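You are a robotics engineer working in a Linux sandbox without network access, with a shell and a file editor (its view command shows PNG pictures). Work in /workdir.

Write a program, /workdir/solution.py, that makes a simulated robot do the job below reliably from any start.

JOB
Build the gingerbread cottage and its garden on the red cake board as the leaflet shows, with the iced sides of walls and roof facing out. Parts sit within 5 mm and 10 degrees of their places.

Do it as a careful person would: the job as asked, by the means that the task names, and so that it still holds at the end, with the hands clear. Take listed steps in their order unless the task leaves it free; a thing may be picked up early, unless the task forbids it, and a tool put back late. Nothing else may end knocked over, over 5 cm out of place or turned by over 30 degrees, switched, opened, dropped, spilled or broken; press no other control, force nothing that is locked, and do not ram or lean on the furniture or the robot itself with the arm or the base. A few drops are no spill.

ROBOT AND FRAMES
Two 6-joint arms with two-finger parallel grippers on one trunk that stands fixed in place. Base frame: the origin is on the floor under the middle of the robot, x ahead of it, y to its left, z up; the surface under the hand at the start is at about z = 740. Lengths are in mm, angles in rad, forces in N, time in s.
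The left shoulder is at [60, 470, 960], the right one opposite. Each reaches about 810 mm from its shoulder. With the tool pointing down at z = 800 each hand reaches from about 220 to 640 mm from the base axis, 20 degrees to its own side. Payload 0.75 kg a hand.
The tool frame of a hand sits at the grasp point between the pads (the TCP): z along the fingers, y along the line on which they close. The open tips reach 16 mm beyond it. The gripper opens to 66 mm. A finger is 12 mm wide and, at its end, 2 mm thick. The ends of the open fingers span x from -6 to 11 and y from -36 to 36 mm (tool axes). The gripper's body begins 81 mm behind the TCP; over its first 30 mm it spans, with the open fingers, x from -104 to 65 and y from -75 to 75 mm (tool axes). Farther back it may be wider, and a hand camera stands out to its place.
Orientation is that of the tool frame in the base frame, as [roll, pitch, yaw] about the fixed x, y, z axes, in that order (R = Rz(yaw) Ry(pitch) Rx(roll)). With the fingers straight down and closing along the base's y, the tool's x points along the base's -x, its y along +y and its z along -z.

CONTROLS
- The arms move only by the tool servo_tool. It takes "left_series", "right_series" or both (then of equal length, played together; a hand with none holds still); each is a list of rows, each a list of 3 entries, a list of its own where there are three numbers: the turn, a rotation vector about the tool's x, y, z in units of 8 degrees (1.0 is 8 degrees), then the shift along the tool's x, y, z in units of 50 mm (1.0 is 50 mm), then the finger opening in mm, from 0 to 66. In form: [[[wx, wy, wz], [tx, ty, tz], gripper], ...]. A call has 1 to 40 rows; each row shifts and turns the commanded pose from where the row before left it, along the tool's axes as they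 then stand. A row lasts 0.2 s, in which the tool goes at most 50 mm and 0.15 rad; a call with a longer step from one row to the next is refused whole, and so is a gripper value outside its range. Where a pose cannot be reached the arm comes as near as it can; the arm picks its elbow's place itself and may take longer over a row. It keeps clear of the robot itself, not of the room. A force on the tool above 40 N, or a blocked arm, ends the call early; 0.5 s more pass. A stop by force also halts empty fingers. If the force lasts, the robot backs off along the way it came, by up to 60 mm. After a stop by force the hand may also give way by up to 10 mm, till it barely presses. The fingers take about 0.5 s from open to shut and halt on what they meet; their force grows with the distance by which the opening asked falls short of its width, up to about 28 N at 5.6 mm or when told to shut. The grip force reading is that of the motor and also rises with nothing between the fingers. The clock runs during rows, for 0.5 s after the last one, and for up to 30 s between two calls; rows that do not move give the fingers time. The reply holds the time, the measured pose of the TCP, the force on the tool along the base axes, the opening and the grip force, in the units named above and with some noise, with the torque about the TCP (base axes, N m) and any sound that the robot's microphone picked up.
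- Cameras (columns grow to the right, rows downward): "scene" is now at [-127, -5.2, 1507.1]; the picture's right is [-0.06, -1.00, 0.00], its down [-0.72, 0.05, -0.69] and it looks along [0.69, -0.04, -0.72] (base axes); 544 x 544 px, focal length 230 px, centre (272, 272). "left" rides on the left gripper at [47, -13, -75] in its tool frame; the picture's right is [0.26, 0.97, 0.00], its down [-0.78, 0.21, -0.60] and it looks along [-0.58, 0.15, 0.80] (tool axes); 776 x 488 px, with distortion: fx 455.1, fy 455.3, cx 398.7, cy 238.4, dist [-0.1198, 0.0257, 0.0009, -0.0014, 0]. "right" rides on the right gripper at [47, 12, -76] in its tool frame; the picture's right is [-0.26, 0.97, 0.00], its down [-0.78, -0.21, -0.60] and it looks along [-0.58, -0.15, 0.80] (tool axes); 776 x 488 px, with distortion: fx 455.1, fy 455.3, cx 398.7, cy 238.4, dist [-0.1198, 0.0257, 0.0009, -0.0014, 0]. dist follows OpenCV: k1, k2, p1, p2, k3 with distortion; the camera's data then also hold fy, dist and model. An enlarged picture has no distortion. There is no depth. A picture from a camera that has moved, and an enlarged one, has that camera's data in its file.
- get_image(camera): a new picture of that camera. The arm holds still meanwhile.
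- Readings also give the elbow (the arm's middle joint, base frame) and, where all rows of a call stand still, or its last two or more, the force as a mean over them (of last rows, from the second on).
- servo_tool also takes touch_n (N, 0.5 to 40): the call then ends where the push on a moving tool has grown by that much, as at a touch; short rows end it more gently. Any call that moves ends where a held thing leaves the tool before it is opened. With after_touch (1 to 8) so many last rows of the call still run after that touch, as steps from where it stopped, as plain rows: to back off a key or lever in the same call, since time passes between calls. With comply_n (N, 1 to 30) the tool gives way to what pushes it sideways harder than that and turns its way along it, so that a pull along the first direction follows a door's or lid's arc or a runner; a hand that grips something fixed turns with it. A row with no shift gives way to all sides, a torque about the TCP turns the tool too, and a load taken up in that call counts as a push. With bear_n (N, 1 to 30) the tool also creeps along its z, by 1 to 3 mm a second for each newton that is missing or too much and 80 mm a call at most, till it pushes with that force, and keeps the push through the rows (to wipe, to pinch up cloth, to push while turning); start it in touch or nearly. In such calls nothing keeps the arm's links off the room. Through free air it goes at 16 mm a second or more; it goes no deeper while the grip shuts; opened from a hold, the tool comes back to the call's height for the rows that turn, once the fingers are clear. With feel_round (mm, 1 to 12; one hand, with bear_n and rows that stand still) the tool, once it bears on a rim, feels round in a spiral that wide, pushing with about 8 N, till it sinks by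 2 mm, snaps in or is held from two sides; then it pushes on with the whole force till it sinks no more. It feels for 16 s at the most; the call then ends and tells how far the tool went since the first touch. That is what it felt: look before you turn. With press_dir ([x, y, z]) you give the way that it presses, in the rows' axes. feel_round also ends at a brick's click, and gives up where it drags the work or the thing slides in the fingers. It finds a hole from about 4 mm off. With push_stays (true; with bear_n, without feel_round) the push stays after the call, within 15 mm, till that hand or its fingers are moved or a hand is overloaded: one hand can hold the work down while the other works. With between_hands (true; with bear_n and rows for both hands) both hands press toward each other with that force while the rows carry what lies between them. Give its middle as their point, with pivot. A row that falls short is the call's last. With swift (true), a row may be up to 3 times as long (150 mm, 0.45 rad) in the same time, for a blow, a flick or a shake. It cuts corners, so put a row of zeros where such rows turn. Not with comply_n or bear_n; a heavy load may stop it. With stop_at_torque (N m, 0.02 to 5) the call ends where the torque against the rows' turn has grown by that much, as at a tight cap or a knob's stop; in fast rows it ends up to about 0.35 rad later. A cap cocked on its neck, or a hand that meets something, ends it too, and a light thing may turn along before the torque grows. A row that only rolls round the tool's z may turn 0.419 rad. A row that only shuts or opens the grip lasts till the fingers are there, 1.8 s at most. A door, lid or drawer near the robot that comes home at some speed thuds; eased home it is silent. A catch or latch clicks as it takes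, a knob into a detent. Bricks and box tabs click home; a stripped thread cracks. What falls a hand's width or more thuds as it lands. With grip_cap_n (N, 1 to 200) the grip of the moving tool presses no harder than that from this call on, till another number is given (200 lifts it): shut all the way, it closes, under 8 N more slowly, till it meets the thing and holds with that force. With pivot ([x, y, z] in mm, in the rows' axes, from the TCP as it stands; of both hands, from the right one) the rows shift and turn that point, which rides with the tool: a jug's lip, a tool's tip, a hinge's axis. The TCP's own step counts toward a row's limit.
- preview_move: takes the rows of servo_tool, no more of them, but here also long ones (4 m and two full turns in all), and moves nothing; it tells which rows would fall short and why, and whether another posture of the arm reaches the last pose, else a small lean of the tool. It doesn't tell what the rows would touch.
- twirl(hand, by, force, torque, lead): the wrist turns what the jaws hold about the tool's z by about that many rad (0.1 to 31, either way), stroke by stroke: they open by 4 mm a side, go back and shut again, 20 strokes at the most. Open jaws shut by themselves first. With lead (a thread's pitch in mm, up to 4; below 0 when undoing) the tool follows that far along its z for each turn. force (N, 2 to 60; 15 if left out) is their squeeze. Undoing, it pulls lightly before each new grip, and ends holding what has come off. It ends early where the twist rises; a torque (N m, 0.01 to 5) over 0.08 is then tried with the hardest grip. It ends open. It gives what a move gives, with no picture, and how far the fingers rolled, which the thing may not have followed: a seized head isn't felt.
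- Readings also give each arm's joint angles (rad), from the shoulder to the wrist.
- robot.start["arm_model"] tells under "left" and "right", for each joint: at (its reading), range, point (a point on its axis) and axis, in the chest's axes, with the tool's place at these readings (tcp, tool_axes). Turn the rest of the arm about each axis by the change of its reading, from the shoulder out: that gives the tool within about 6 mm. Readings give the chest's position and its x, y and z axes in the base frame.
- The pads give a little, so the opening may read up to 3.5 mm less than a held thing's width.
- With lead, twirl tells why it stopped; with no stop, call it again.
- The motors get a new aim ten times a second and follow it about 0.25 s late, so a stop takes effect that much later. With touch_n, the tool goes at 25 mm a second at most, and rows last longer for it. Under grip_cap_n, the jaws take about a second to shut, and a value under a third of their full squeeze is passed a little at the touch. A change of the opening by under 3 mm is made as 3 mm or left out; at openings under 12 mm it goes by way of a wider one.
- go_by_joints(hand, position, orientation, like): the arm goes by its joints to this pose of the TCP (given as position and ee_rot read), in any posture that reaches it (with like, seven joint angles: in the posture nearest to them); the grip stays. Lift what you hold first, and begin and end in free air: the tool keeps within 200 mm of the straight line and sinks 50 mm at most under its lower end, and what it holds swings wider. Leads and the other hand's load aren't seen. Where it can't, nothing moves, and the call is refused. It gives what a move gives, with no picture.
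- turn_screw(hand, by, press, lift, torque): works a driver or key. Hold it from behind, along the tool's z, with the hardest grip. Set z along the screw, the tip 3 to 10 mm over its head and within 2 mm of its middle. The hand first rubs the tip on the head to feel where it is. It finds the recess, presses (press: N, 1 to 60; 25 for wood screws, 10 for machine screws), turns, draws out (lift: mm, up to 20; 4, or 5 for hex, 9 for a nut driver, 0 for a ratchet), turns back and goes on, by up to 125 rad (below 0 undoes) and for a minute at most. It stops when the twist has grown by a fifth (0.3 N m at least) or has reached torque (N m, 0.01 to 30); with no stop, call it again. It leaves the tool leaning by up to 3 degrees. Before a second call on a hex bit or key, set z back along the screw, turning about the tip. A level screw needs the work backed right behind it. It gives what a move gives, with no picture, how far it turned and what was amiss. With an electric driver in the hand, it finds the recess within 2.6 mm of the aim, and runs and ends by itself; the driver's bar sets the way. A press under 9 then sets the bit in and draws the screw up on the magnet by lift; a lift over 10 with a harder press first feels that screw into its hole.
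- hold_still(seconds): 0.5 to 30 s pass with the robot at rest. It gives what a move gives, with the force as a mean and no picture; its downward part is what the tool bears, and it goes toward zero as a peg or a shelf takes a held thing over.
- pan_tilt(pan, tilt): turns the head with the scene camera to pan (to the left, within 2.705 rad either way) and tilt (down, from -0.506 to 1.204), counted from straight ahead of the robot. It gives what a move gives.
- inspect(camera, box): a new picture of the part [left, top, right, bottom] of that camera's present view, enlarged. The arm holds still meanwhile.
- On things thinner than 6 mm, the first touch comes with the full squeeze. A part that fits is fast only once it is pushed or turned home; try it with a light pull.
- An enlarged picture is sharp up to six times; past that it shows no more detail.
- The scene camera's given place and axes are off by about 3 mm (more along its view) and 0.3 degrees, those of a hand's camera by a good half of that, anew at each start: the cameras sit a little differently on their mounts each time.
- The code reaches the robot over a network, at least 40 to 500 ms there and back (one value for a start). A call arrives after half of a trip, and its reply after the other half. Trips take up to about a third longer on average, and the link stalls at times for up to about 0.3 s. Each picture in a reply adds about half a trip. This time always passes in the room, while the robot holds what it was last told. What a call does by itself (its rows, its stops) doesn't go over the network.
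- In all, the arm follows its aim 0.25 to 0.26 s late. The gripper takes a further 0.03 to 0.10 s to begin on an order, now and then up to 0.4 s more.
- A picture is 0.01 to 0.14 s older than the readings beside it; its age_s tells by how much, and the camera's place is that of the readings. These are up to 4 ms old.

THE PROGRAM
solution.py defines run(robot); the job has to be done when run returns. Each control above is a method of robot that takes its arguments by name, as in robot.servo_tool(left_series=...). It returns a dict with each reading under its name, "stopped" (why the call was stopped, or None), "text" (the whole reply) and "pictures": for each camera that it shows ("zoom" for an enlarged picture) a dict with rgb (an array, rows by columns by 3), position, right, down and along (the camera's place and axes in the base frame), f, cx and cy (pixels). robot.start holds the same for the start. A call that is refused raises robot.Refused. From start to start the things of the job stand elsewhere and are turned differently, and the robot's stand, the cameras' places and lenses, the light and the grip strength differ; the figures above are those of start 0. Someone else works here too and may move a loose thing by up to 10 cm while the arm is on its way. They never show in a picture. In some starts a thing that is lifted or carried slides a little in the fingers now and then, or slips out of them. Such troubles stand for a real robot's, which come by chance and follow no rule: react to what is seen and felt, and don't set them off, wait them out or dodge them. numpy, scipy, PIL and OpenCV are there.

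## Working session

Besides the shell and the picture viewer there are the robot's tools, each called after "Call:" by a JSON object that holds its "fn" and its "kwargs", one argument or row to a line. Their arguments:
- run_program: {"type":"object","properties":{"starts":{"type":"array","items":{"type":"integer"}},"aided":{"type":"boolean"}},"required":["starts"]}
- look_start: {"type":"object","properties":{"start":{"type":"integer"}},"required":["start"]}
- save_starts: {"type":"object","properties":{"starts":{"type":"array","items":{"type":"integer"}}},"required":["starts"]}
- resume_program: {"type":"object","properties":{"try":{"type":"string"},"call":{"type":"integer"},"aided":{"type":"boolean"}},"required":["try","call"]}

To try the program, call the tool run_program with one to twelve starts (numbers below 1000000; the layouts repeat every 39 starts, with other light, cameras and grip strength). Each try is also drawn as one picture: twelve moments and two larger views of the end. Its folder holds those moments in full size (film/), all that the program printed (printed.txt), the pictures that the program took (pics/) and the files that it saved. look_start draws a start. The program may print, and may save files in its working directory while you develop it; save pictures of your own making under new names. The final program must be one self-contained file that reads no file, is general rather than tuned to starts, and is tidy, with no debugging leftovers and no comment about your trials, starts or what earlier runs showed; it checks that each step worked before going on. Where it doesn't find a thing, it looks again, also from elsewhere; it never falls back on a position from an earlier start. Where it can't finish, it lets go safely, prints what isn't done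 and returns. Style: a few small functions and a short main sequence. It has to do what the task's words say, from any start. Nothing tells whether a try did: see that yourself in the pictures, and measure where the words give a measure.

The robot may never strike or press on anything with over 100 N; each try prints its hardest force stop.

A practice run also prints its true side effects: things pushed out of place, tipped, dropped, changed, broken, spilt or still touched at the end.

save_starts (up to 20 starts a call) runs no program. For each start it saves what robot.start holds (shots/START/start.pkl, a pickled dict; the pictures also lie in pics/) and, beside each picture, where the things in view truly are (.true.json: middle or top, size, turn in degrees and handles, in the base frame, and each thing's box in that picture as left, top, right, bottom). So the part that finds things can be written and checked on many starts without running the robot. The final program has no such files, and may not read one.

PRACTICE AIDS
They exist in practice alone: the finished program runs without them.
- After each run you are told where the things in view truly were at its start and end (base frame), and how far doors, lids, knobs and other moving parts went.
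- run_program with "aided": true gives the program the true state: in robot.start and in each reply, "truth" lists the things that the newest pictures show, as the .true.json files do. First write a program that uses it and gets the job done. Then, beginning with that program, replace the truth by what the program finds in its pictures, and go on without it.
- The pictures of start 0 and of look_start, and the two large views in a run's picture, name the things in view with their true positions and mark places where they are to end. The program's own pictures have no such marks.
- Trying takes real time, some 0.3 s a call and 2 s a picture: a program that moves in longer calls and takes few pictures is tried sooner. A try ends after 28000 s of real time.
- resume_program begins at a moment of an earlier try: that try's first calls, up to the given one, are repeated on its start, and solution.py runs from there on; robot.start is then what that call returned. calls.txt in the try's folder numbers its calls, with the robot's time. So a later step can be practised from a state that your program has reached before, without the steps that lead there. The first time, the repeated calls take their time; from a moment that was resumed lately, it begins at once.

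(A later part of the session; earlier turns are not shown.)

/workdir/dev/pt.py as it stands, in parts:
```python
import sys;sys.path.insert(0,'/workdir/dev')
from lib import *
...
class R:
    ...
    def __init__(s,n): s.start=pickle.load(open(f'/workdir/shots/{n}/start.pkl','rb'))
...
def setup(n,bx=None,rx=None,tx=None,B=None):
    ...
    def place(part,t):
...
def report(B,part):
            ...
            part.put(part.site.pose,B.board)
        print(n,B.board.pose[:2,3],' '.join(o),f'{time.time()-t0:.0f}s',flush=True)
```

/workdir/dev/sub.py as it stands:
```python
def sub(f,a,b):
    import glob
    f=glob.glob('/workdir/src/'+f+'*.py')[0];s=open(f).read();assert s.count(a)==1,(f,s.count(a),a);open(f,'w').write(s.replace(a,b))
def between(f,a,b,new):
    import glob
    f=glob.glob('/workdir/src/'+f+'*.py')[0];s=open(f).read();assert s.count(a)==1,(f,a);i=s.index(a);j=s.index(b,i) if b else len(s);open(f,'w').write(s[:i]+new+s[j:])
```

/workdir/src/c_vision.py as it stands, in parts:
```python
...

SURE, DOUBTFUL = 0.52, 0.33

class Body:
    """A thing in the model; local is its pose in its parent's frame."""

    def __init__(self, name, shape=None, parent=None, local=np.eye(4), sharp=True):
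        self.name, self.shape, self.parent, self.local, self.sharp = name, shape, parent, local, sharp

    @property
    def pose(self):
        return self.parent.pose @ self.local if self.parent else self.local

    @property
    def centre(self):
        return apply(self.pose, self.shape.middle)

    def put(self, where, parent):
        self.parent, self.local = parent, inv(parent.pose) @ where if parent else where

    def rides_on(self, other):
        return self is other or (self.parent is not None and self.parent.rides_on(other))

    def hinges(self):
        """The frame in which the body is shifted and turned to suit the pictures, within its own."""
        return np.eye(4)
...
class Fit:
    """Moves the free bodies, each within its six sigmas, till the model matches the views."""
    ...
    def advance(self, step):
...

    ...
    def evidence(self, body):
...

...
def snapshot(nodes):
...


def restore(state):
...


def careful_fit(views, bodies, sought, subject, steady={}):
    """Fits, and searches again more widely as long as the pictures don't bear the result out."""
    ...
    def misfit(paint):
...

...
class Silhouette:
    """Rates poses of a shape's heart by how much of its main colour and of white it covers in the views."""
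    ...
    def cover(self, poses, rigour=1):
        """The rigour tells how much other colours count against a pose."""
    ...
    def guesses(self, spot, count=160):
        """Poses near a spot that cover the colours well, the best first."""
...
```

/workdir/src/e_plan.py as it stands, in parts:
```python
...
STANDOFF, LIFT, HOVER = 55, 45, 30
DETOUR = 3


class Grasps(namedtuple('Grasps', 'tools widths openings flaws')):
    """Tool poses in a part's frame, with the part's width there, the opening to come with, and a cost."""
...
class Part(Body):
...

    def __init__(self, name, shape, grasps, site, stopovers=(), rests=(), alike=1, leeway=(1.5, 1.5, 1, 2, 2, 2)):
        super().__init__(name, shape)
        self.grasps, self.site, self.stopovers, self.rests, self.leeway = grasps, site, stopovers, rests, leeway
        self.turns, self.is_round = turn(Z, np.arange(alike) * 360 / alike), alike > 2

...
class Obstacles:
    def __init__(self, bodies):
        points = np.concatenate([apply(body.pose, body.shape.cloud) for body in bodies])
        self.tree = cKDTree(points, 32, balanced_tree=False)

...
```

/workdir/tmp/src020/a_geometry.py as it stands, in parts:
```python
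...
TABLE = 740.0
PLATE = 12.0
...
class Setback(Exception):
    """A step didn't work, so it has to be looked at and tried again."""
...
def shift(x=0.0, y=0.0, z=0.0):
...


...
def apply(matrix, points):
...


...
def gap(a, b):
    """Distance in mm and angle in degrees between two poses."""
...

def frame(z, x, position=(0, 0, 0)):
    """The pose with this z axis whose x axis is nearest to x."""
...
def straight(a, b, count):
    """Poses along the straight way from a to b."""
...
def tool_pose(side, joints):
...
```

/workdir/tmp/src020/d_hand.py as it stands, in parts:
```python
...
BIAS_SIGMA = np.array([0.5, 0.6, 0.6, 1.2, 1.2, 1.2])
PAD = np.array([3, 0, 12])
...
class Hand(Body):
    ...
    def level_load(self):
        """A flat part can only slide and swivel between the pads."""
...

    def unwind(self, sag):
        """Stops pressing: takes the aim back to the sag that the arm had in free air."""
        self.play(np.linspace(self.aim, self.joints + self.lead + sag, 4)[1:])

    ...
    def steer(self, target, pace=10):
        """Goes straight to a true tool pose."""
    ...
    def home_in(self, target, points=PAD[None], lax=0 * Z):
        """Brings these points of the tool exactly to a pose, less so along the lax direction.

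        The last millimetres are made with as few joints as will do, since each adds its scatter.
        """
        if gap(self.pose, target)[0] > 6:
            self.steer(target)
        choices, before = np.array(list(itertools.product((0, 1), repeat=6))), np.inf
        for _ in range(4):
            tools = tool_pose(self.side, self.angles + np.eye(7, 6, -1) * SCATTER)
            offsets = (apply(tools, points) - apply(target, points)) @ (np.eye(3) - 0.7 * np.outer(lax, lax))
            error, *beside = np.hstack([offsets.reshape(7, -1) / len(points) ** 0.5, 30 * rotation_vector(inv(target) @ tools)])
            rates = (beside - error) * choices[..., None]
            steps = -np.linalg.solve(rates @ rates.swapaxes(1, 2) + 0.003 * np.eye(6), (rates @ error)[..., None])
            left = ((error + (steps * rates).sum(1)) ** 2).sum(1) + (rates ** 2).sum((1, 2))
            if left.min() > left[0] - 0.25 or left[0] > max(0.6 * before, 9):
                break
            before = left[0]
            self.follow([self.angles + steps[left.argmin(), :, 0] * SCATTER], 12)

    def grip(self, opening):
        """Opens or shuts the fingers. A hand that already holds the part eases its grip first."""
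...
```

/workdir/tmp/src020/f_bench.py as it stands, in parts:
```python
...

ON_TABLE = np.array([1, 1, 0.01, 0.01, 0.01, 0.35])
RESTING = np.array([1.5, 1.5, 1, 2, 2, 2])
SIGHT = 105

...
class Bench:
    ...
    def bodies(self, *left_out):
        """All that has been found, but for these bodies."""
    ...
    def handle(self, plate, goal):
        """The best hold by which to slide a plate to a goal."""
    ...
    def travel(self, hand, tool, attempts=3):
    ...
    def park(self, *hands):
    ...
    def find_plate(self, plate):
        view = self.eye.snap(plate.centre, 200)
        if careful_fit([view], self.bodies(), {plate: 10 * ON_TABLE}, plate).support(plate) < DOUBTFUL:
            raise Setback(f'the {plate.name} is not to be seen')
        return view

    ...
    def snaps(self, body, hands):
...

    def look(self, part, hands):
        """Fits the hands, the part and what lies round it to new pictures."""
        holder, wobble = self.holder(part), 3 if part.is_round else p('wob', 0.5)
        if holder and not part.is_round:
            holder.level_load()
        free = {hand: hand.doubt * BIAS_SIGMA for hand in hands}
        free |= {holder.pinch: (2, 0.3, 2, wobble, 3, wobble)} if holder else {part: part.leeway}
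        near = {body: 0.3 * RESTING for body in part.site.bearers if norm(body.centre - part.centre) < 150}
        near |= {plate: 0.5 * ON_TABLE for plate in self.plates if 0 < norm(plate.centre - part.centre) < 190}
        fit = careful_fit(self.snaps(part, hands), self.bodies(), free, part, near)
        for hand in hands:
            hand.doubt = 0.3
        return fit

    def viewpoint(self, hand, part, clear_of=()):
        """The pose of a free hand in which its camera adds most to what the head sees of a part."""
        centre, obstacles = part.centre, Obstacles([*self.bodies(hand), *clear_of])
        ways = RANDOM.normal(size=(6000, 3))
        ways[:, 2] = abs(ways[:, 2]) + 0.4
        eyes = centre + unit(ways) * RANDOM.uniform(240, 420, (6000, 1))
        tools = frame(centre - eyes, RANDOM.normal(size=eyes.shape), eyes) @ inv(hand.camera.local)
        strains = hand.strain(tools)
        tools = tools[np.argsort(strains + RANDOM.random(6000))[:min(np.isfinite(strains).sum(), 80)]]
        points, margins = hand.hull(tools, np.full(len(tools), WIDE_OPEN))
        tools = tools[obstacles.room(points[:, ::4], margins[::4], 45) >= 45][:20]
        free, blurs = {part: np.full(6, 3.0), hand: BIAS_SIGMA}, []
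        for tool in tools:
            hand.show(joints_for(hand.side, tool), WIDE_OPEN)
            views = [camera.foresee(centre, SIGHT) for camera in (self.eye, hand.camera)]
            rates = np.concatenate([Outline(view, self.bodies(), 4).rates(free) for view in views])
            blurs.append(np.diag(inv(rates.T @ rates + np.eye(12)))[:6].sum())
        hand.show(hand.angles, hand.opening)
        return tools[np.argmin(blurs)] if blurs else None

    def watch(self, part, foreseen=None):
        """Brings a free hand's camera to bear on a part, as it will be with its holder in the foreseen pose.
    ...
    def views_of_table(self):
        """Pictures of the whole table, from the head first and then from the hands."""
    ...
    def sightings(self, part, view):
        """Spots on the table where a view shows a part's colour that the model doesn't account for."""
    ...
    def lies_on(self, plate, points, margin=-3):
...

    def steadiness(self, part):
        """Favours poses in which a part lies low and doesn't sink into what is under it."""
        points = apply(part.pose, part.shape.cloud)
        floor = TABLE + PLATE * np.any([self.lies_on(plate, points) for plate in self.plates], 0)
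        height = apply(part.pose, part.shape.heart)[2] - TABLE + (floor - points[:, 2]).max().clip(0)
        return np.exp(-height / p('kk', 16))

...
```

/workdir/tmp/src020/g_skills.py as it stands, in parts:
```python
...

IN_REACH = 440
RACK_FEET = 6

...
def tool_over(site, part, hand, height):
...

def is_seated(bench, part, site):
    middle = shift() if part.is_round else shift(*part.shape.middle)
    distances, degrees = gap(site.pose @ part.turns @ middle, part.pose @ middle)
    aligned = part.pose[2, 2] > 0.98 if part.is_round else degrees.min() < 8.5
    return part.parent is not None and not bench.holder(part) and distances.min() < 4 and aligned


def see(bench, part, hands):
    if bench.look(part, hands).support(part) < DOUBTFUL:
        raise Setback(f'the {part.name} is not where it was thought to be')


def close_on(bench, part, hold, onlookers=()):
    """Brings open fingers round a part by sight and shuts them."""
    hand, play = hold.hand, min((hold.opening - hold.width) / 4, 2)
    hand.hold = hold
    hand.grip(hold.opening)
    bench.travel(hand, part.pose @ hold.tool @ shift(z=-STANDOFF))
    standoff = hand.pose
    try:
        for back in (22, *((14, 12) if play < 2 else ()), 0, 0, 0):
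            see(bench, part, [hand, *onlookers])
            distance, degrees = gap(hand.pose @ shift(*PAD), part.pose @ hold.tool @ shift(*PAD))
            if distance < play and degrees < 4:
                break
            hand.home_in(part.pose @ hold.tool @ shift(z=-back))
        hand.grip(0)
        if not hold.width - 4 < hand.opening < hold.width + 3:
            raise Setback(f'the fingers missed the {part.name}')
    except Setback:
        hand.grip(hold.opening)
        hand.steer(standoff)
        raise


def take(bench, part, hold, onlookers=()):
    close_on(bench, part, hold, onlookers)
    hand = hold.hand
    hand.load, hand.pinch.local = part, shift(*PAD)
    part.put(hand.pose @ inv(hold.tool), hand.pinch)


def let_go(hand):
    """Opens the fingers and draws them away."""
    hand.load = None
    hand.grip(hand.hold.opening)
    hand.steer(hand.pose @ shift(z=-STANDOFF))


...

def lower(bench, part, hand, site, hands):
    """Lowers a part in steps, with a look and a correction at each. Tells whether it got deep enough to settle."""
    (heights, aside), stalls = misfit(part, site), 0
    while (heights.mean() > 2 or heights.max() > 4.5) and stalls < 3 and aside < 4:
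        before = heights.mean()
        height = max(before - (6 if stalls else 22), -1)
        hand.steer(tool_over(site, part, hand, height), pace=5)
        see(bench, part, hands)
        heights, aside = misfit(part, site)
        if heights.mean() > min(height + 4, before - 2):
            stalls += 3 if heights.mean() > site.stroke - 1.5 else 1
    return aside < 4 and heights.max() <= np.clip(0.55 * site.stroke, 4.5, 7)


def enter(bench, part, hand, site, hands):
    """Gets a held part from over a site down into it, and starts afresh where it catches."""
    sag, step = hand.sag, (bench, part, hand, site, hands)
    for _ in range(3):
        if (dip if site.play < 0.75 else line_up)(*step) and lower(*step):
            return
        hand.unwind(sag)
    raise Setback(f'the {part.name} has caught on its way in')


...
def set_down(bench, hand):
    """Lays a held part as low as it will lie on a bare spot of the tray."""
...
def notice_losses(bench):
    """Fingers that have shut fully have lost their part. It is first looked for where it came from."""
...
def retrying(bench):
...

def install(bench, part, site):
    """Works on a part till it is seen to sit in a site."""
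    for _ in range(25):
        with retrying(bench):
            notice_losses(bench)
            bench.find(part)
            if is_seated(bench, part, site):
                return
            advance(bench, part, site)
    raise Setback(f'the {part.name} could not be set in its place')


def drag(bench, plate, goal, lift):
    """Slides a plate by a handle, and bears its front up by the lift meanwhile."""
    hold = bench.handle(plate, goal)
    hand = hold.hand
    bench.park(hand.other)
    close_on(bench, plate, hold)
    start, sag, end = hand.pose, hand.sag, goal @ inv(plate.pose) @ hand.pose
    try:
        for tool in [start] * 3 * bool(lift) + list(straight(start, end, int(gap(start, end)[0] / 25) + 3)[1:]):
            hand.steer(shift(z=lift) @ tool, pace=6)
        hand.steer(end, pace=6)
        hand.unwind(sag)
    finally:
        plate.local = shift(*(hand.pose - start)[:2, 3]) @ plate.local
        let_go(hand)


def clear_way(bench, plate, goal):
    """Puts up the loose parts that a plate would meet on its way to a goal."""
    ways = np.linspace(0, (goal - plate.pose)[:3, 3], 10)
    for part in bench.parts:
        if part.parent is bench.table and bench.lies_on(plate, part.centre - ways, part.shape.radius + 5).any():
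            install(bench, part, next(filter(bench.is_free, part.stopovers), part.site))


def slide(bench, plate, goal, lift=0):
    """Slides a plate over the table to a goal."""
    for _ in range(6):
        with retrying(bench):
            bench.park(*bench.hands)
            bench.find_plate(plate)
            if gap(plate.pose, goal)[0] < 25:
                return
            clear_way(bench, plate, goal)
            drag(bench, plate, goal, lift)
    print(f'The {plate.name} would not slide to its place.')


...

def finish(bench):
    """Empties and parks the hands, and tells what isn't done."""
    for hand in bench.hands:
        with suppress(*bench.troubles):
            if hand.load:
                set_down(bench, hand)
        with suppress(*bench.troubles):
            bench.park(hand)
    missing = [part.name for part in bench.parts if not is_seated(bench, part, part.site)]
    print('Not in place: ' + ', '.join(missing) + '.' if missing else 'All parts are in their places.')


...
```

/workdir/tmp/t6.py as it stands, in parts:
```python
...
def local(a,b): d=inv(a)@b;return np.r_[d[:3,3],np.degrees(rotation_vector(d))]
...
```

```bash
cd /workdir && cat > tmp/ed.py <<'E'
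import sys;sys.path.insert(0,'/workdir/dev')
from sub import *
sub('c','SURE, DOUBTFUL = 0.52, 0.33','SURE, LIKELY, DOUBTFUL = 0.52, 0.45, 0.23')
sub('c','''    def put(self, where, parent):''','''    @property
    def points(self):
        return apply(self.pose, self.shape.cloud)

    def strayed(self, points):
        """How far the body has gone from where it had these points."""
        return norm(self.points - points, axis=1).mean()

    def put(self, where, parent):''')
sub('e','''        points = np.concatenate([apply(body.pose, body.shape.cloud) for body in bodies])
        self.tree = cKDTree(points, 32, balanced_tree=False)''','''        self.tree = cKDTree(np.concatenate([body.points for body in bodies]), 32, balanced_tree=False)''')
sub('e','''    def __init__(self, name, shape, grasps, site, stopovers=(), rests=(), alike=1, leeway=(1.5, 1.5, 1, 2, 2, 2)):''',
'''    def __init__(self, name, shape, grasps, site, stopovers=(), rests=(), alike=1, leeway=RESTING):''')
sub('e','''DETOUR = 3
''','''DETOUR = 3
ON_TABLE = np.array([1, 1, 0.01, 0.01, 0.01, 0.35])
RESTING, JUST_LET_GO = np.array([1.5, 1.5, 0.25, 2, 2, 2]), np.array([1.5, 1.5, 2, 4, 4, 2])
''')
sub('f','''ON_TABLE = np.array([1, 1, 0.01, 0.01, 0.01, 0.35])
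RESTING = np.array([1.5, 1.5, 1, 2, 2, 2])
''','')
# hands
sub('d','''    def unwind(self, sag):''','''    def pressing(self, sag):
        """How far the aim lies beyond what the tool touches, given the sag that the arm had in free air."""
        return gap(tool_pose(self.side, self.joints + self.sag - sag), tool_pose(self.side, self.joints))[0]

    def unwind(self, sag):''')
sub('d','repeat=6))), np.inf','repeat=6))), 120')
sub('d','left[0] > max(0.6 * before, 9)','left[0] > max(0.6 * before, 5)')
# bench
between('f','    def look(self, part, hands):','    def viewpoint','''    def look(self, part, hands, leeway=None):
        """Fits the hands, the part and what lies round it to new pictures. Tells the part's support."""
        holder, free = self.holder(part), {hand: hand.doubt * BIAS_SIGMA for hand in hands}
        if not holder:
            free[part] = part.leeway if leeway is None else leeway
        elif part.is_round:
            free[holder.pinch] = (2, 0.3, 2) + (3 * holder.doubt,) * 3
        else:
            holder.level_load()
            free[holder.pinch] = (2, 0.3, 2, 0.5, 3, 0.5)
        near = {body: np.repeat([0.4, 0.6], 3) for body in part.site.bearers if norm(body.centre - part.centre) < 150}
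        near |= {plate: 0.5 * ON_TABLE for plate in self.plates if 0 < norm(plate.centre - part.centre) < 190}
        fit = careful_fit(self.snaps(part, hands), self.bodies(), free, part, near)
        for hand in hands:
            hand.doubt = 0.3
        return fit.support(part)

''')
sub('f','.support(plate) < DOUBTFUL','.support(plate) < LIKELY')
between('f','    def steadiness(self, part):',None,'''    def clearance(self, part):
        """How far a part is over what lies under it; below zero where it would sink in."""
        floor = TABLE + PLATE * np.any([self.lies_on(plate, part.points) for plate in self.plates], 0)
        return (part.points[:, 2] - floor).min()

    def steadiness(self, part):
        """Favours resting poses that lie low."""
        height = apply(part.pose, part.shape.heart)[2] - TABLE - min(self.clearance(part), 0)
        return 1 if self.holder(part) else np.exp(-height / 16)

    def recognise(self, part, views, spot, former):
        """Gives a part the pose near a spot that suits the views best, and tells its support."""
        heart, pivot = shift(*part.shape.heart), Body('pivot')
        silhouette = Silhouette(views, self.bodies(part), part.shape)
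        found, starts, fits = silhouette.guesses(spot), [former @ heart], []
        for guess in [frame(Z, found[0, :3, 0], found[0, :3, 3]), *found]:
            distances, degrees = gap(guess @ part.turns[:, None], np.array(starts))
            if len(starts) < 30 and ((distances > 8) | (degrees > 22)).all():
                starts.append(guess)
        part.parent, part.local = pivot, inv(heart)
        hands = {view.camera.parent: 0.3 * BIAS_SIGMA for view in views[1:]}
        before = snapshot(hands)
        for pivot.local in starts:
            restore(before)
            fit = Fit(views, self.bodies(), {pivot: (2, 2, 2, 6, 6, 6)}, hands, rough=(8, 4)[part.is_round:])
            merit = max(fit.evidence(part), 0.1) * silhouette.cover(pivot.local[None], 0.7)[0] * self.steadiness(part)
            fits.append((merit * (1 if fits else 1.2), fit))
        best = max(fits, key=lambda pair: pair[0])[1]
        restore(best.state)
        return best.support(part)

    def identify(self, part, spot):
        """Looks at a spot from two sides, and tells whether the part is there."""
        holder, where, parent = self.holder(part), part.pose, part.parent
        if norm(part.centre - spot) > 30:
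            part.put(shift(*spot - part.shape.middle), self.table)
        try:
            hands = self.watch(part)
            views = self.snaps(part, hands)
            careful_fit(views, self.bodies(part), {hand: hand.doubt * BIAS_SIGMA for hand in hands}, self.board)
            if self.recognise(part, views, spot, where) < (DOUBTFUL if holder else LIKELY):
                return False
            bases = [plate for plate in self.plates if self.lies_on(plate, apply(part.pose, part.shape.heart))]
            fall = self.clearance(part) if abs(self.clearance(part)) < 3.5 and not holder else 0
            where, parent = shift(z=-fall) @ part.pose, holder.pinch if holder else (bases + [self.table])[0]
            return True
        finally:
            part.put(where, parent)

    def confirms(self, part):
        """Whether a new look bears out where a part is. The farther that moves it, the clearer it has to be."""
        holder, before, points = self.holder(part), snapshot([part]), part.points
        support = self.look(part, [holder] if holder else [])
        if support > min(LIKELY + 0.15 * part.is_round + (0 if holder else part.strayed(points) / 40), 0.7):
            return True
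        restore(before)

    def find(self, part, closely=False):
        """Makes sure of where a part is: where it was thought to be, or else anywhere on the table."""
        holder, is_quick = self.holder(part), part.parent and not closely
        if is_quick and self.confirms(part):
            return
        if part.parent and not holder:
            self.park(*self.hands)
            for plate in self.plates:
                self.find_plate(plate)
        if part.parent and (is_quick and self.confirms(part) or self.identify(part, part.centre)):
            return
        if not holder:
            part.parent = None
            for view in self.views_of_table():
                if any(self.identify(part, spot) for spot in self.sightings(part, view)):
                    return
        raise Setback(f'the {part.name} is not to be found')
''')
# skills
sub('g','''IN_REACH = 440
RACK_FEET = 6''','''COTTAGE_IN_REACH, GARDEN_IN_REACH = 440, 498
RACK_FEET = 9''')
between('g','def is_seated(','def take(','''def is_seated(bench, part, site):
    if not part.parent or bench.holder(part):
        return False
    if part.is_round:
        heights, aside = misfit(part, site)
        return heights.max() < 3.2 and aside < 4 and part.pose[2, 2] > 0.98
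    middle = shift(*part.shape.middle)
    distances, degrees = gap(site.pose @ part.turns @ middle, part.pose @ middle)
    return distances.min() < 4.2 and degrees.min() < 6.5


def see(bench, part, hands, leeway=None):
    if bench.look(part, hands, leeway) < DOUBTFUL:
        raise Setback(f'the {part.name} is not where it was thought to be')


def approach(bench, part, hold, onlookers):
    """Brings open fingers from their standoff round a part by sight."""
    hand, play = hold.hand, min((hold.opening - hold.width) / 4, 2)
    sag, planned = hand.sag, part.points
    for back in (22, *((14, 12) if play < 2 else ()), 0, 0, 0):
        see(bench, part, [hand, *onlookers])
        distance, degrees = gap(hand.pose @ shift(*PAD), part.pose @ hold.tool @ shift(*PAD))
        is_blocked = hand.pressing(sag) > 11.5
        if distance < (4.5 if is_blocked else play) and degrees < 4:
            return
        if is_blocked and distance < 10 or not onlookers and part.strayed(planned) > 7:
            raise Setback(f'the {part.name} does not lie as it was thought to')
        hand.home_in(part.pose @ hold.tool @ shift(z=-back))


def close_on(bench, part, hold, onlookers=()):
    """Goes to a part and shuts the fingers on it; backs away where that fails."""
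    hand = hold.hand
    hand.hold = hold
    hand.grip(hold.opening)
    bench.travel(hand, part.pose @ hold.tool @ shift(z=-STANDOFF))
    standoff = hand.pose
    try:
        approach(bench, part, hold, onlookers)
        hand.grip(0)
        if not hold.width - 4 < hand.opening < hold.width + 3:
            raise Setback(f'the fingers missed the {part.name}')
    except Setback:
        hand.grip(hold.opening)
        hand.steer(standoff)
        raise


''')
between('g','def lower(','def enter(','''def lower(bench, part, hand, site, hands):
    """Lowers a part in steps, with a look and a correction at each. Tells whether it got deep enough to settle."""
    (heights, aside), stalls, enough = misfit(part, site), 0, np.clip(0.55 * site.stroke, 2.2 + site.play, 7)
    while (heights.mean() > 2 or heights.max() > min(enough, 4.5)) and stalls < 3 and aside < 4:
        before = heights.mean()
        height = max(before - (6 if stalls else 22), -1)
        hand.steer(tool_over(site, part, hand, height), pace=5)
        see(bench, part, hands)
        heights, aside = misfit(part, site)
        if heights.mean() > min(height + 4, before - 2):
            stalls += 3 if heights.mean() > site.stroke - 1.5 else 1
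    return aside < 4 and heights.max() <= enough


''')
sub('g','''    let_go(hand)
    see(bench, part, hands)
''','''    let_go(hand)
    see(bench, part, hands, JUST_LET_GO)
''')
between('g','def install(','def drag(','''def install(bench, part, site):
    """Works on a part till it is seen to sit in a site. After a setback it looks more closely."""
    setbacks, is_upset = 0, False
    for _ in range(25):
        try:
            notice_losses(bench)
            if is_upset and setbacks % 4 == 0 and bench.holder(part):
                set_down(bench, bench.holder(part))
            bench.find(part, closely=is_upset)
            if is_seated(bench, part, site):
                return
            advance(bench, part, site)
            is_upset = False
        except bench.troubles as trouble:
            print(f'Setback: {trouble}.')
            setbacks, is_upset = setbacks + 1, True
            if setbacks > 10:
                break
    raise Setback(f'the {part.name} could not be set in its place')


''')
between('g','def drag(','def clear_way(','''def drag(bench, plate, goal, lift):
    """Slides a plate by a handle, slowly so that nothing on it tips, and bears its front up by the lift meanwhile."""
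    hold = bench.handle(plate, goal)
    hand = hold.hand
    bench.park(hand.other)
    close_on(bench, plate, hold)
    start, sag, end = hand.pose, hand.sag, goal @ inv(plate.pose) @ hand.pose
    try:
        for tool in [start] * 3 * bool(lift) + list(straight(start, end, int(gap(start, end)[0] / 18) + 3)[1:]):
            hand.steer(shift(z=lift) @ tool, pace=2)
        hand.steer(end, pace=2)
        hand.unwind(sag)
    finally:
        plate.local = shift(*(hand.pose - start)[:2, 3]) @ plate.local
        let_go(hand)


''')
between('g','def slide(','def finish(','''def slide(bench, plate, x, slack=25, lift=0):
    """Slides a plate over the table to this distance from the robot, but no farther off than it stood at first."""
    goal = shift(min(x - plate.site.pose[0, 3], 0)) @ plate.site.pose
    for _ in range(6):
        with retrying(bench):
            bench.park(*bench.hands)
            bench.find_plate(plate)
            if gap(plate.pose, goal)[0] < slack:
                return
            clear_way(bench, plate, goal)
            drag(bench, plate, goal, lift)
    print(f'The {plate.name} would not slide to its place.')


def install_all(bench, parts):
    for part in parts:
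        install(bench, part, part.site)


def plant(bench, parts):
    """Sets the garden's parts while the board is in reach, and pushes that back to near where it stood."""
    board = bench.board
    for _ in range(3):
        slide(bench, board, GARDEN_IN_REACH, slack=10)
        install_all(bench, parts)
        slide(bench, board, max(board.pose[0, 3], board.site.pose[0, 3] - 30), slack=15)
        for part in parts:
            with retrying(bench):
                bench.find(part)
        if all(is_seated(bench, part, part.site) for part in parts):
            return


def build(bench):
    """Follows the leaflet. The board is drawn by its front rings, so their gumdrops come when it is back."""
    parts = bench.parts
    for part in parts:
        with retrying(bench):
            bench.find(part)
    slide(bench, bench.board, COTTAGE_IN_REACH)
    install_all(bench, parts[:2])
    slide(bench, bench.rack, COTTAGE_IN_REACH)
    install_all(bench, parts[2:8])
    slide(bench, bench.rack, np.inf, lift=RACK_FEET)
    plant(bench, parts[8:-2])
    install_all(bench, parts[-2:])
    with retrying(bench):
        bench.park(*bench.hands)
    install_all(bench, [part for part in parts if not any(part in other.site.bearers for other in parts)])


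''')
E
python tmp/ed.py && grep -n "look(" src/*.py && cat > dev/pt5.py <<'E'
# planner on the garden with the board at a given x
from pt import *
for n in eval(sys.argv[1]):
    t0=time.time();B=setup(n,float(sys.argv[2]),None,None);o=[]
    for i,part in enumerate(B.parts):
        if i>=8 and part.parent: o.append(part.name.split()[0][:4]+':'+report(B,part))
        part.put(part.site.pose,B.board)
    print(n,B.board.pose[:2,3],' '.join(o),f'{time.time()-t0:.0f}s',flush=True)
E
cd dev; (timeout 570 python pt5.py "[0,5,10,25]" 503 > ../tmp/o1.txt & timeout 570 python pt5.py "[1,7,8,20]" 503 > ../tmp/o2.txt; wait); cat ../tmp/o1.txt ../tmp/o2.txt
```

```text
src/f_bench.py:180:    def look(self, part, hands, leeway=None):
src/f_bench.py:242:                self.look(plate, [hand])
src/f_bench.py:306:        support = self.look(part, [holder] if holder else [])
src/g_skills.py:45:    if bench.look(part, hands, leeway) < DOUBTFUL:
0 [503. -85.] tree:XX tree:r>6.3 tree:r1.8 loll:r0.9 loll:rS81:1.0 fenc:r1.2 fenc:r1.2 purp:r0.7 purp:r0.7 45s
5 [503. -35.] tree:r>6.8 tree:r>5.6 tree:r1.8 fenc:r1.2 fenc:r1.2 purp:r0.7 purp:r0.6 21s
10 [503.  65.] tree:r>4.6 tree:r>4.8 tree:r4.7 loll:rS81:2.0 loll:r0.8 fenc:r>5.1 fenc:r1.2 purp:r1.1 30s
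25 [ 503. -135.] tree:XX tree:r>5.2 tree:r1.2 loll:r0.9 loll:r1.8 fenc:r1.2 fenc:r1.2 purp:rS92:3.6 46s
1 [503. -85.] tree:XX tree:r>4.9 tree:r1.2 loll:rS81:1.5 loll:r1.0 fenc:r1.2 fenc:r1.2 purp:r0.7 49s
7 [503. -35.] tree:r>5.5 tree:r>4.7 tree:r1.2 loll:r0.5 loll:r0.6 fenc:r1.2 fenc:r1.2 purp:r0.7 25s
8 [503.  15.] tree:r>4.8 tree:r>4.8 tree:r1.3 loll:r1.4 loll:r0.7 fenc:r1.6 fenc:r1.2 purp:r1.0 22s
20 [485.  65.] tree:r>4.6 tree:r>4.6 tree:r1.5 loll:r1.3 loll:r0.7 fenc:r>4.9 fenc:r1.2 purp:r0.8 25s
```

```bash
cd /workdir; ls; wc -l src/*.py; cat src/g_skills.py
```

```text
dev
pics
runs
shots
solution.py
src
start0
tmp
  127 src/a_geometry.py
  298 src/b_shapes.py
  413 src/c_vision.py
  179 src/d_hand.py
  281 src/e_plan.py
  327 src/f_bench.py
  335 src/g_skills.py
 1960 total


# ---------------------------------------------------------------- skills

COTTAGE_IN_REACH, GARDEN_IN_REACH = 440, 498
RACK_FEET = 9


def foot(part, site):
    """The points of a part that go into a site first."""
    heights = part.shape.cloud @ site.way_out
    return thinned(part.shape.cloud[heights < heights.min() + 5], 6)


def misfit(part, site):
    """How high each point of a part's foot is over its seat, and how far the foot is off its way in."""
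    points = foot(part, site)
    offsets = apply(inv(upright_seat(part, site)) @ part.pose, points) - points
    heights = offsets @ site.way_out
    return heights, norm(offsets - np.outer(heights, site.way_out), axis=1).max()


def upright_seat(part, site, height=0):
    """The pose at this height over a seat; a round part keeps its turn about its own axis."""
    seat = site.seat(height)
    return frame(seat[:3, 2], part.pose[:3, 0], seat[:3, 3]) if part.is_round else seat


def tool_over(site, part, hand, height):
    return upright_seat(part, site, height) @ inv(part.pose) @ hand.pose


def is_seated(bench, part, site):
    if not part.parent or bench.holder(part):
        return False
    if part.is_round:
        heights, aside = misfit(part, site)
        return heights.max() < 3.2 and aside < 4 and part.pose[2, 2] > 0.98
    middle = shift(*part.shape.middle)
    distances, degrees = gap(site.pose @ part.turns @ middle, part.pose @ middle)
    return distances.min() < 4.2 and degrees.min() < 6.5


def see(bench, part, hands, leeway=None):
    if bench.look(part, hands, leeway) < DOUBTFUL:
        raise Setback(f'the {part.name} is not where it was thought to be')


def approach(bench, part, hold, onlookers):
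    """Brings open fingers from their standoff round a part by sight."""
    hand, play = hold.hand, min((hold.opening - hold.width) / 4, 2)
    sag, planned = hand.sag, part.points
    for back in (22, *((14, 12) if play < 2 else ()), 0, 0, 0):
        see(bench, part, [hand, *onlookers])
        distance, degrees = gap(hand.pose @ shift(*PAD), part.pose @ hold.tool @ shift(*PAD))
        is_blocked = hand.pressing(sag) > 11.5
        if distance < (4.5 if is_blocked else play) and degrees < 4:
            return
        if is_blocked and distance < 10 or not onlookers and part.strayed(planned) > 7:
            raise Setback(f'the {part.name} does not lie as it was thought to')
        hand.home_in(part.pose @ hold.tool @ shift(z=-back))


def close_on(bench, part, hold, onlookers=()):
    """Goes to a part and shuts the fingers on it; backs away where that fails."""
    hand = hold.hand
    hand.hold = hold
    hand.grip(hold.opening)
    bench.travel(hand, part.pose @ hold.tool @ shift(z=-STANDOFF))
    standoff = hand.pose
    try:
        approach(bench, part, hold, onlookers)
        hand.grip(0)
        if not hold.width - 4 < hand.opening < hold.width + 3:
            raise Setback(f'the fingers missed the {part.name}')
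    except Setback:
        hand.grip(hold.opening)
        hand.steer(standoff)
        raise


def take(bench, part, hold, onlookers=()):
    close_on(bench, part, hold, onlookers)
    hand = hold.hand
    hand.load, hand.pinch.local = part, shift(*PAD)
    part.put(hand.pose @ inv(hold.tool), hand.pinch)


def let_go(hand):
    """Opens the fingers and draws them away."""
    hand.load = None
    hand.grip(hand.hold.opening)
    hand.steer(hand.pose @ shift(z=-STANDOFF))


def pick_up(bench, part, hold):
    lift, part.home = way_out(part), (part.parent, part.local)
    take(bench, part, hold)
    hold.hand.steer(shift(*lift) @ hold.hand.pose)


def hand_over(bench, part, meeting, hold):
    giver = hold.hand.other
    bench.travel(giver, meeting)
    see(bench, part, [giver])
    take(bench, part, hold, [giver])
    let_go(giver)


def line_up(bench, part, hand, site, hands):
    """Brings a part's foot just over the mouth of a site, and tells whether it is near enough to go on."""
    for above in (12, 6, 4, 4, 4, 4, 4):
        points = apply(inv(hand.pose) @ part.pose, foot(part, site))
        hand.home_in(tool_over(site, part, hand, site.stroke + above), points, site.pose[:3, :3] @ site.way_out)
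        see(bench, part, hands)
        heights, aside = misfit(part, site)
        if aside < site.play and heights.mean() < site.stroke + 8:
            break
    return aside < site.play + 2


def dip(bench, part, hand, site, hands):
    """Lines a stick up and dips it into its bore by the shoulder alone, so that it strays only along a known arc."""
    swing = np.eye(6)[1] / 1000
    rise = (tool_pose(hand.side, hand.angles - swing) @ inv(hand.pose) @ part.pose - part.pose)[:3, 3]
    mouth = Site(site.parent, site.local @ shift(z=site.stroke - 1.5), 1.5, unit(rise) @ site.pose[:3, :3], site.play)
    line_up(bench, part, hand, mouth, hands)
    hand.follow([hand.angles + swing * (misfit(part, mouth)[0].mean() + 4) / norm(rise)], pace=4)
    see(bench, part, hands)
    heights, aside = misfit(part, site)
    return heights.mean() < site.stroke - 1 and aside < 2.5


def lower(bench, part, hand, site, hands):
    """Lowers a part in steps, with a look and a correction at each. Tells whether it got deep enough to settle."""
    (heights, aside), stalls, enough = misfit(part, site), 0, np.clip(0.55 * site.stroke, 2.2 + site.play, 7)
    while (heights.mean() > 2 or heights.max() > min(enough, 4.5)) and stalls < 3 and aside < 4:
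        before = heights.mean()
        height = max(before - (6 if stalls else 22), -1)
        hand.steer(tool_over(site, part, hand, height), pace=5)
        see(bench, part, hands)
        heights, aside = misfit(part, site)
        if heights.mean() > min(height + 4, before - 2):
            stalls += 3 if heights.mean() > site.stroke - 1.5 else 1
    return aside < 4 and heights.max() <= enough


def enter(bench, part, hand, site, hands):
    """Gets a held part from over a site down into it, and starts afresh where it catches."""
    sag, step = hand.sag, (bench, part, hand, site, hands)
    for _ in range(3):
        if (dip if site.play < 0.75 else line_up)(*step) and lower(*step):
            return
        hand.unwind(sag)
    raise Setback(f'the {part.name} has caught on its way in')


def ease_in(bench, part, hand, site):
    """Sets a held part into a site by sight and lets go."""
    bench.travel(hand, site.seat(site.stroke + HOVER) @ inv(part.pose) @ hand.pose)
    hands = bench.watch(part, tool_over(site, part, hand, site.stroke / 2))
    try:
        see(bench, part, hands)
        enter(bench, part, hand, site, hands)
    except Setback:
        hand.steer(tool_over(site, part, hand, site.stroke + HOVER))
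        raise
    part.put(part.pose, site.parent)
    let_go(hand)
    see(bench, part, hands, JUST_LET_GO)


def set_down(bench, hand):
    """Lays a held part as low as it will lie on a bare spot of the tray."""
    part, obstacles = hand.load, Obstacles(bench.bodies(hand))
    held, spots = inv(hand.pose) @ part.pose, bench.tray.centre + RANDOM.uniform(-90, 90, (8000, 3))
    tools, load = pose(Rotation.random(len(spots), RANDOM).as_matrix(), spots), apply(held, thinned(part.shape.cloud, 9))
    tools[:, 2, 3] += TABLE + PLATE + 2 - apply(tools, load)[..., 2].min(1)
    costs = hand.strain(tools) + hand.strain(shift(z=LIFT) @ tools) + apply(tools @ held, [part.shape.middle])[:, 0, 2] / 8
    for tool in tools[np.argsort(costs)[:np.isfinite(costs).sum()]]:
        if obstacles.room(apply(shift(z=6) @ tool, load), 0) > 6 and obstacles.room(*hand.hull(tool, hand.hold.opening)) > 1:
            bench.travel(hand, shift(z=LIFT) @ tool)
            hand.steer(tool, pace=5)
            part.put(part.pose, bench.tray)
            return let_go(hand)


def notice_losses(bench):
    """Fingers that have shut fully have lost their part. It is first looked for where it came from."""
    for hand in bench.hands:
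        if hand.load and hand.opening < 1.5:
            if hand.load.rides_on(hand):
                hand.load.parent, hand.load.local = hand.load.home
            hand.load = None
            hand.steer(shift(z=30) @ hand.pose)


def advance(bench, part, site):
    """Takes a part one stage nearer to a site."""
    holder = bench.holder(part)
    plan, site = bench.plan(part, site)
    bench.park(plan.hold.hand.other)
    if not holder:
        return pick_up(bench, part, plan.hold)
    part.put(holder.pose @ inv(plan.hold.tool), holder.pinch)
    return hand_over(bench, part, plan.meeting, plan.taker) if plan.taker else ease_in(bench, part, holder, site)


@contextmanager
def retrying(bench):
    try:
        yield
    except bench.troubles as trouble:
        print(f'Setback: {trouble}.')


def install(bench, part, site):
    """Works on a part till it is seen to sit in a site. After a setback it looks more closely."""
    setbacks, is_upset = 0, False
    for _ in range(25):
        try:
            notice_losses(bench)
            if is_upset and setbacks % 4 == 0 and bench.holder(part):
                set_down(bench, bench.holder(part))
            bench.find(part, closely=is_upset)
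            if is_seated(bench, part, site):
                return
            advance(bench, part, site)
            is_upset = False
        except bench.troubles as trouble:
            print(f'Setback: {trouble}.')
            setbacks, is_upset = setbacks + 1, True
            if setbacks > 10:
                break
    raise Setback(f'the {part.name} could not be set in its place')


def drag(bench, plate, goal, lift):
    """Slides a plate by a handle, slowly so that nothing on it tips, and bears its front up by the lift meanwhile."""
    hold = bench.handle(plate, goal)
    hand = hold.hand
    bench.park(hand.other)
    close_on(bench, plate, hold)
    start, sag, end = hand.pose, hand.sag, goal @ inv(plate.pose) @ hand.pose
    try:
        for tool in [start] * 3 * bool(lift) + list(straight(start, end, int(gap(start, end)[0] / 18) + 3)[1:]):
            hand.steer(shift(z=lift) @ tool, pace=2)
        hand.steer(end, pace=2)
        hand.unwind(sag)
    finally:
        plate.local = shift(*(hand.pose - start)[:2, 3]) @ plate.local
        let_go(hand)


def clear_way(bench, plate, goal):
    """Puts up the loose parts that a plate would meet on its way to a goal."""
    ways = np.linspace(0, (goal - plate.pose)[:3, 3], 10)
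    for part in bench.parts:
        if part.parent is bench.table and bench.lies_on(plate, part.centre - ways, part.shape.radius + 5).any():
            install(bench, part, next(filter(bench.is_free, part.stopovers), part.site))


def slide(bench, plate, x, slack=25, lift=0):
    """Slides a plate over the table to this distance from the robot, but no farther off than it stood at first."""
    goal = shift(min(x - plate.site.pose[0, 3], 0)) @ plate.site.pose
    for _ in range(6):
        with retrying(bench):
            bench.park(*bench.hands)
            bench.find_plate(plate)
            if gap(plate.pose, goal)[0] < slack:
                return
            clear_way(bench, plate, goal)
            drag(bench, plate, goal, lift)
    print(f'The {plate.name} would not slide to its place.')


def install_all(bench, parts):
    for part in parts:
        install(bench, part, part.site)


def plant(bench, parts):
    """Sets the garden's parts while the board is in reach, and pushes that back to near where it stood."""
    board = bench.board
    for _ in range(3):
        slide(bench, board, GARDEN_IN_REACH, slack=10)
        install_all(bench, parts)
        slide(bench, board, max(board.pose[0, 3], board.site.pose[0, 3] - 30), slack=15)
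        for part in parts:
            with retrying(bench):
                bench.find(part)
        if all(is_seated(bench, part, part.site) for part in parts):
            return


def build(bench):
    """Follows the leaflet. The board is drawn by its front rings, so their gumdrops come when it is back."""
    parts = bench.parts
    for part in parts:
        with retrying(bench):
            bench.find(part)
    slide(bench, bench.board, COTTAGE_IN_REACH)
    install_all(bench, parts[:2])
    slide(bench, bench.rack, COTTAGE_IN_REACH)
    install_all(bench, parts[2:8])
    slide(bench, bench.rack, np.inf, lift=RACK_FEET)
    plant(bench, parts[8:-2])
    install_all(bench, parts[-2:])
    with retrying(bench):
        bench.park(*bench.hands)
    install_all(bench, [part for part in parts if not any(part in other.site.bearers for other in parts)])


def finish(bench):
    """Empties and parks the hands, and tells what isn't done."""
    for hand in bench.hands:
        with suppress(*bench.troubles):
            if hand.load:
                set_down(bench, hand)
        with suppress(*bench.troubles):
            bench.park(hand)
    missing = [part.name for part in bench.parts if not is_seated(bench, part, part.site)]
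    print('Not in place: ' + ', '.join(missing) + '.' if missing else 'All parts are in their places.')


def run(robot):
    bench = Bench(robot)
    try:
        bench.survey()
        for hand in bench.hands:
            bench.calibrate(hand)
        build(bench)
    except bench.troubles as trouble:
        print(f'Stopped: {trouble}.')
    finish(bench)
```

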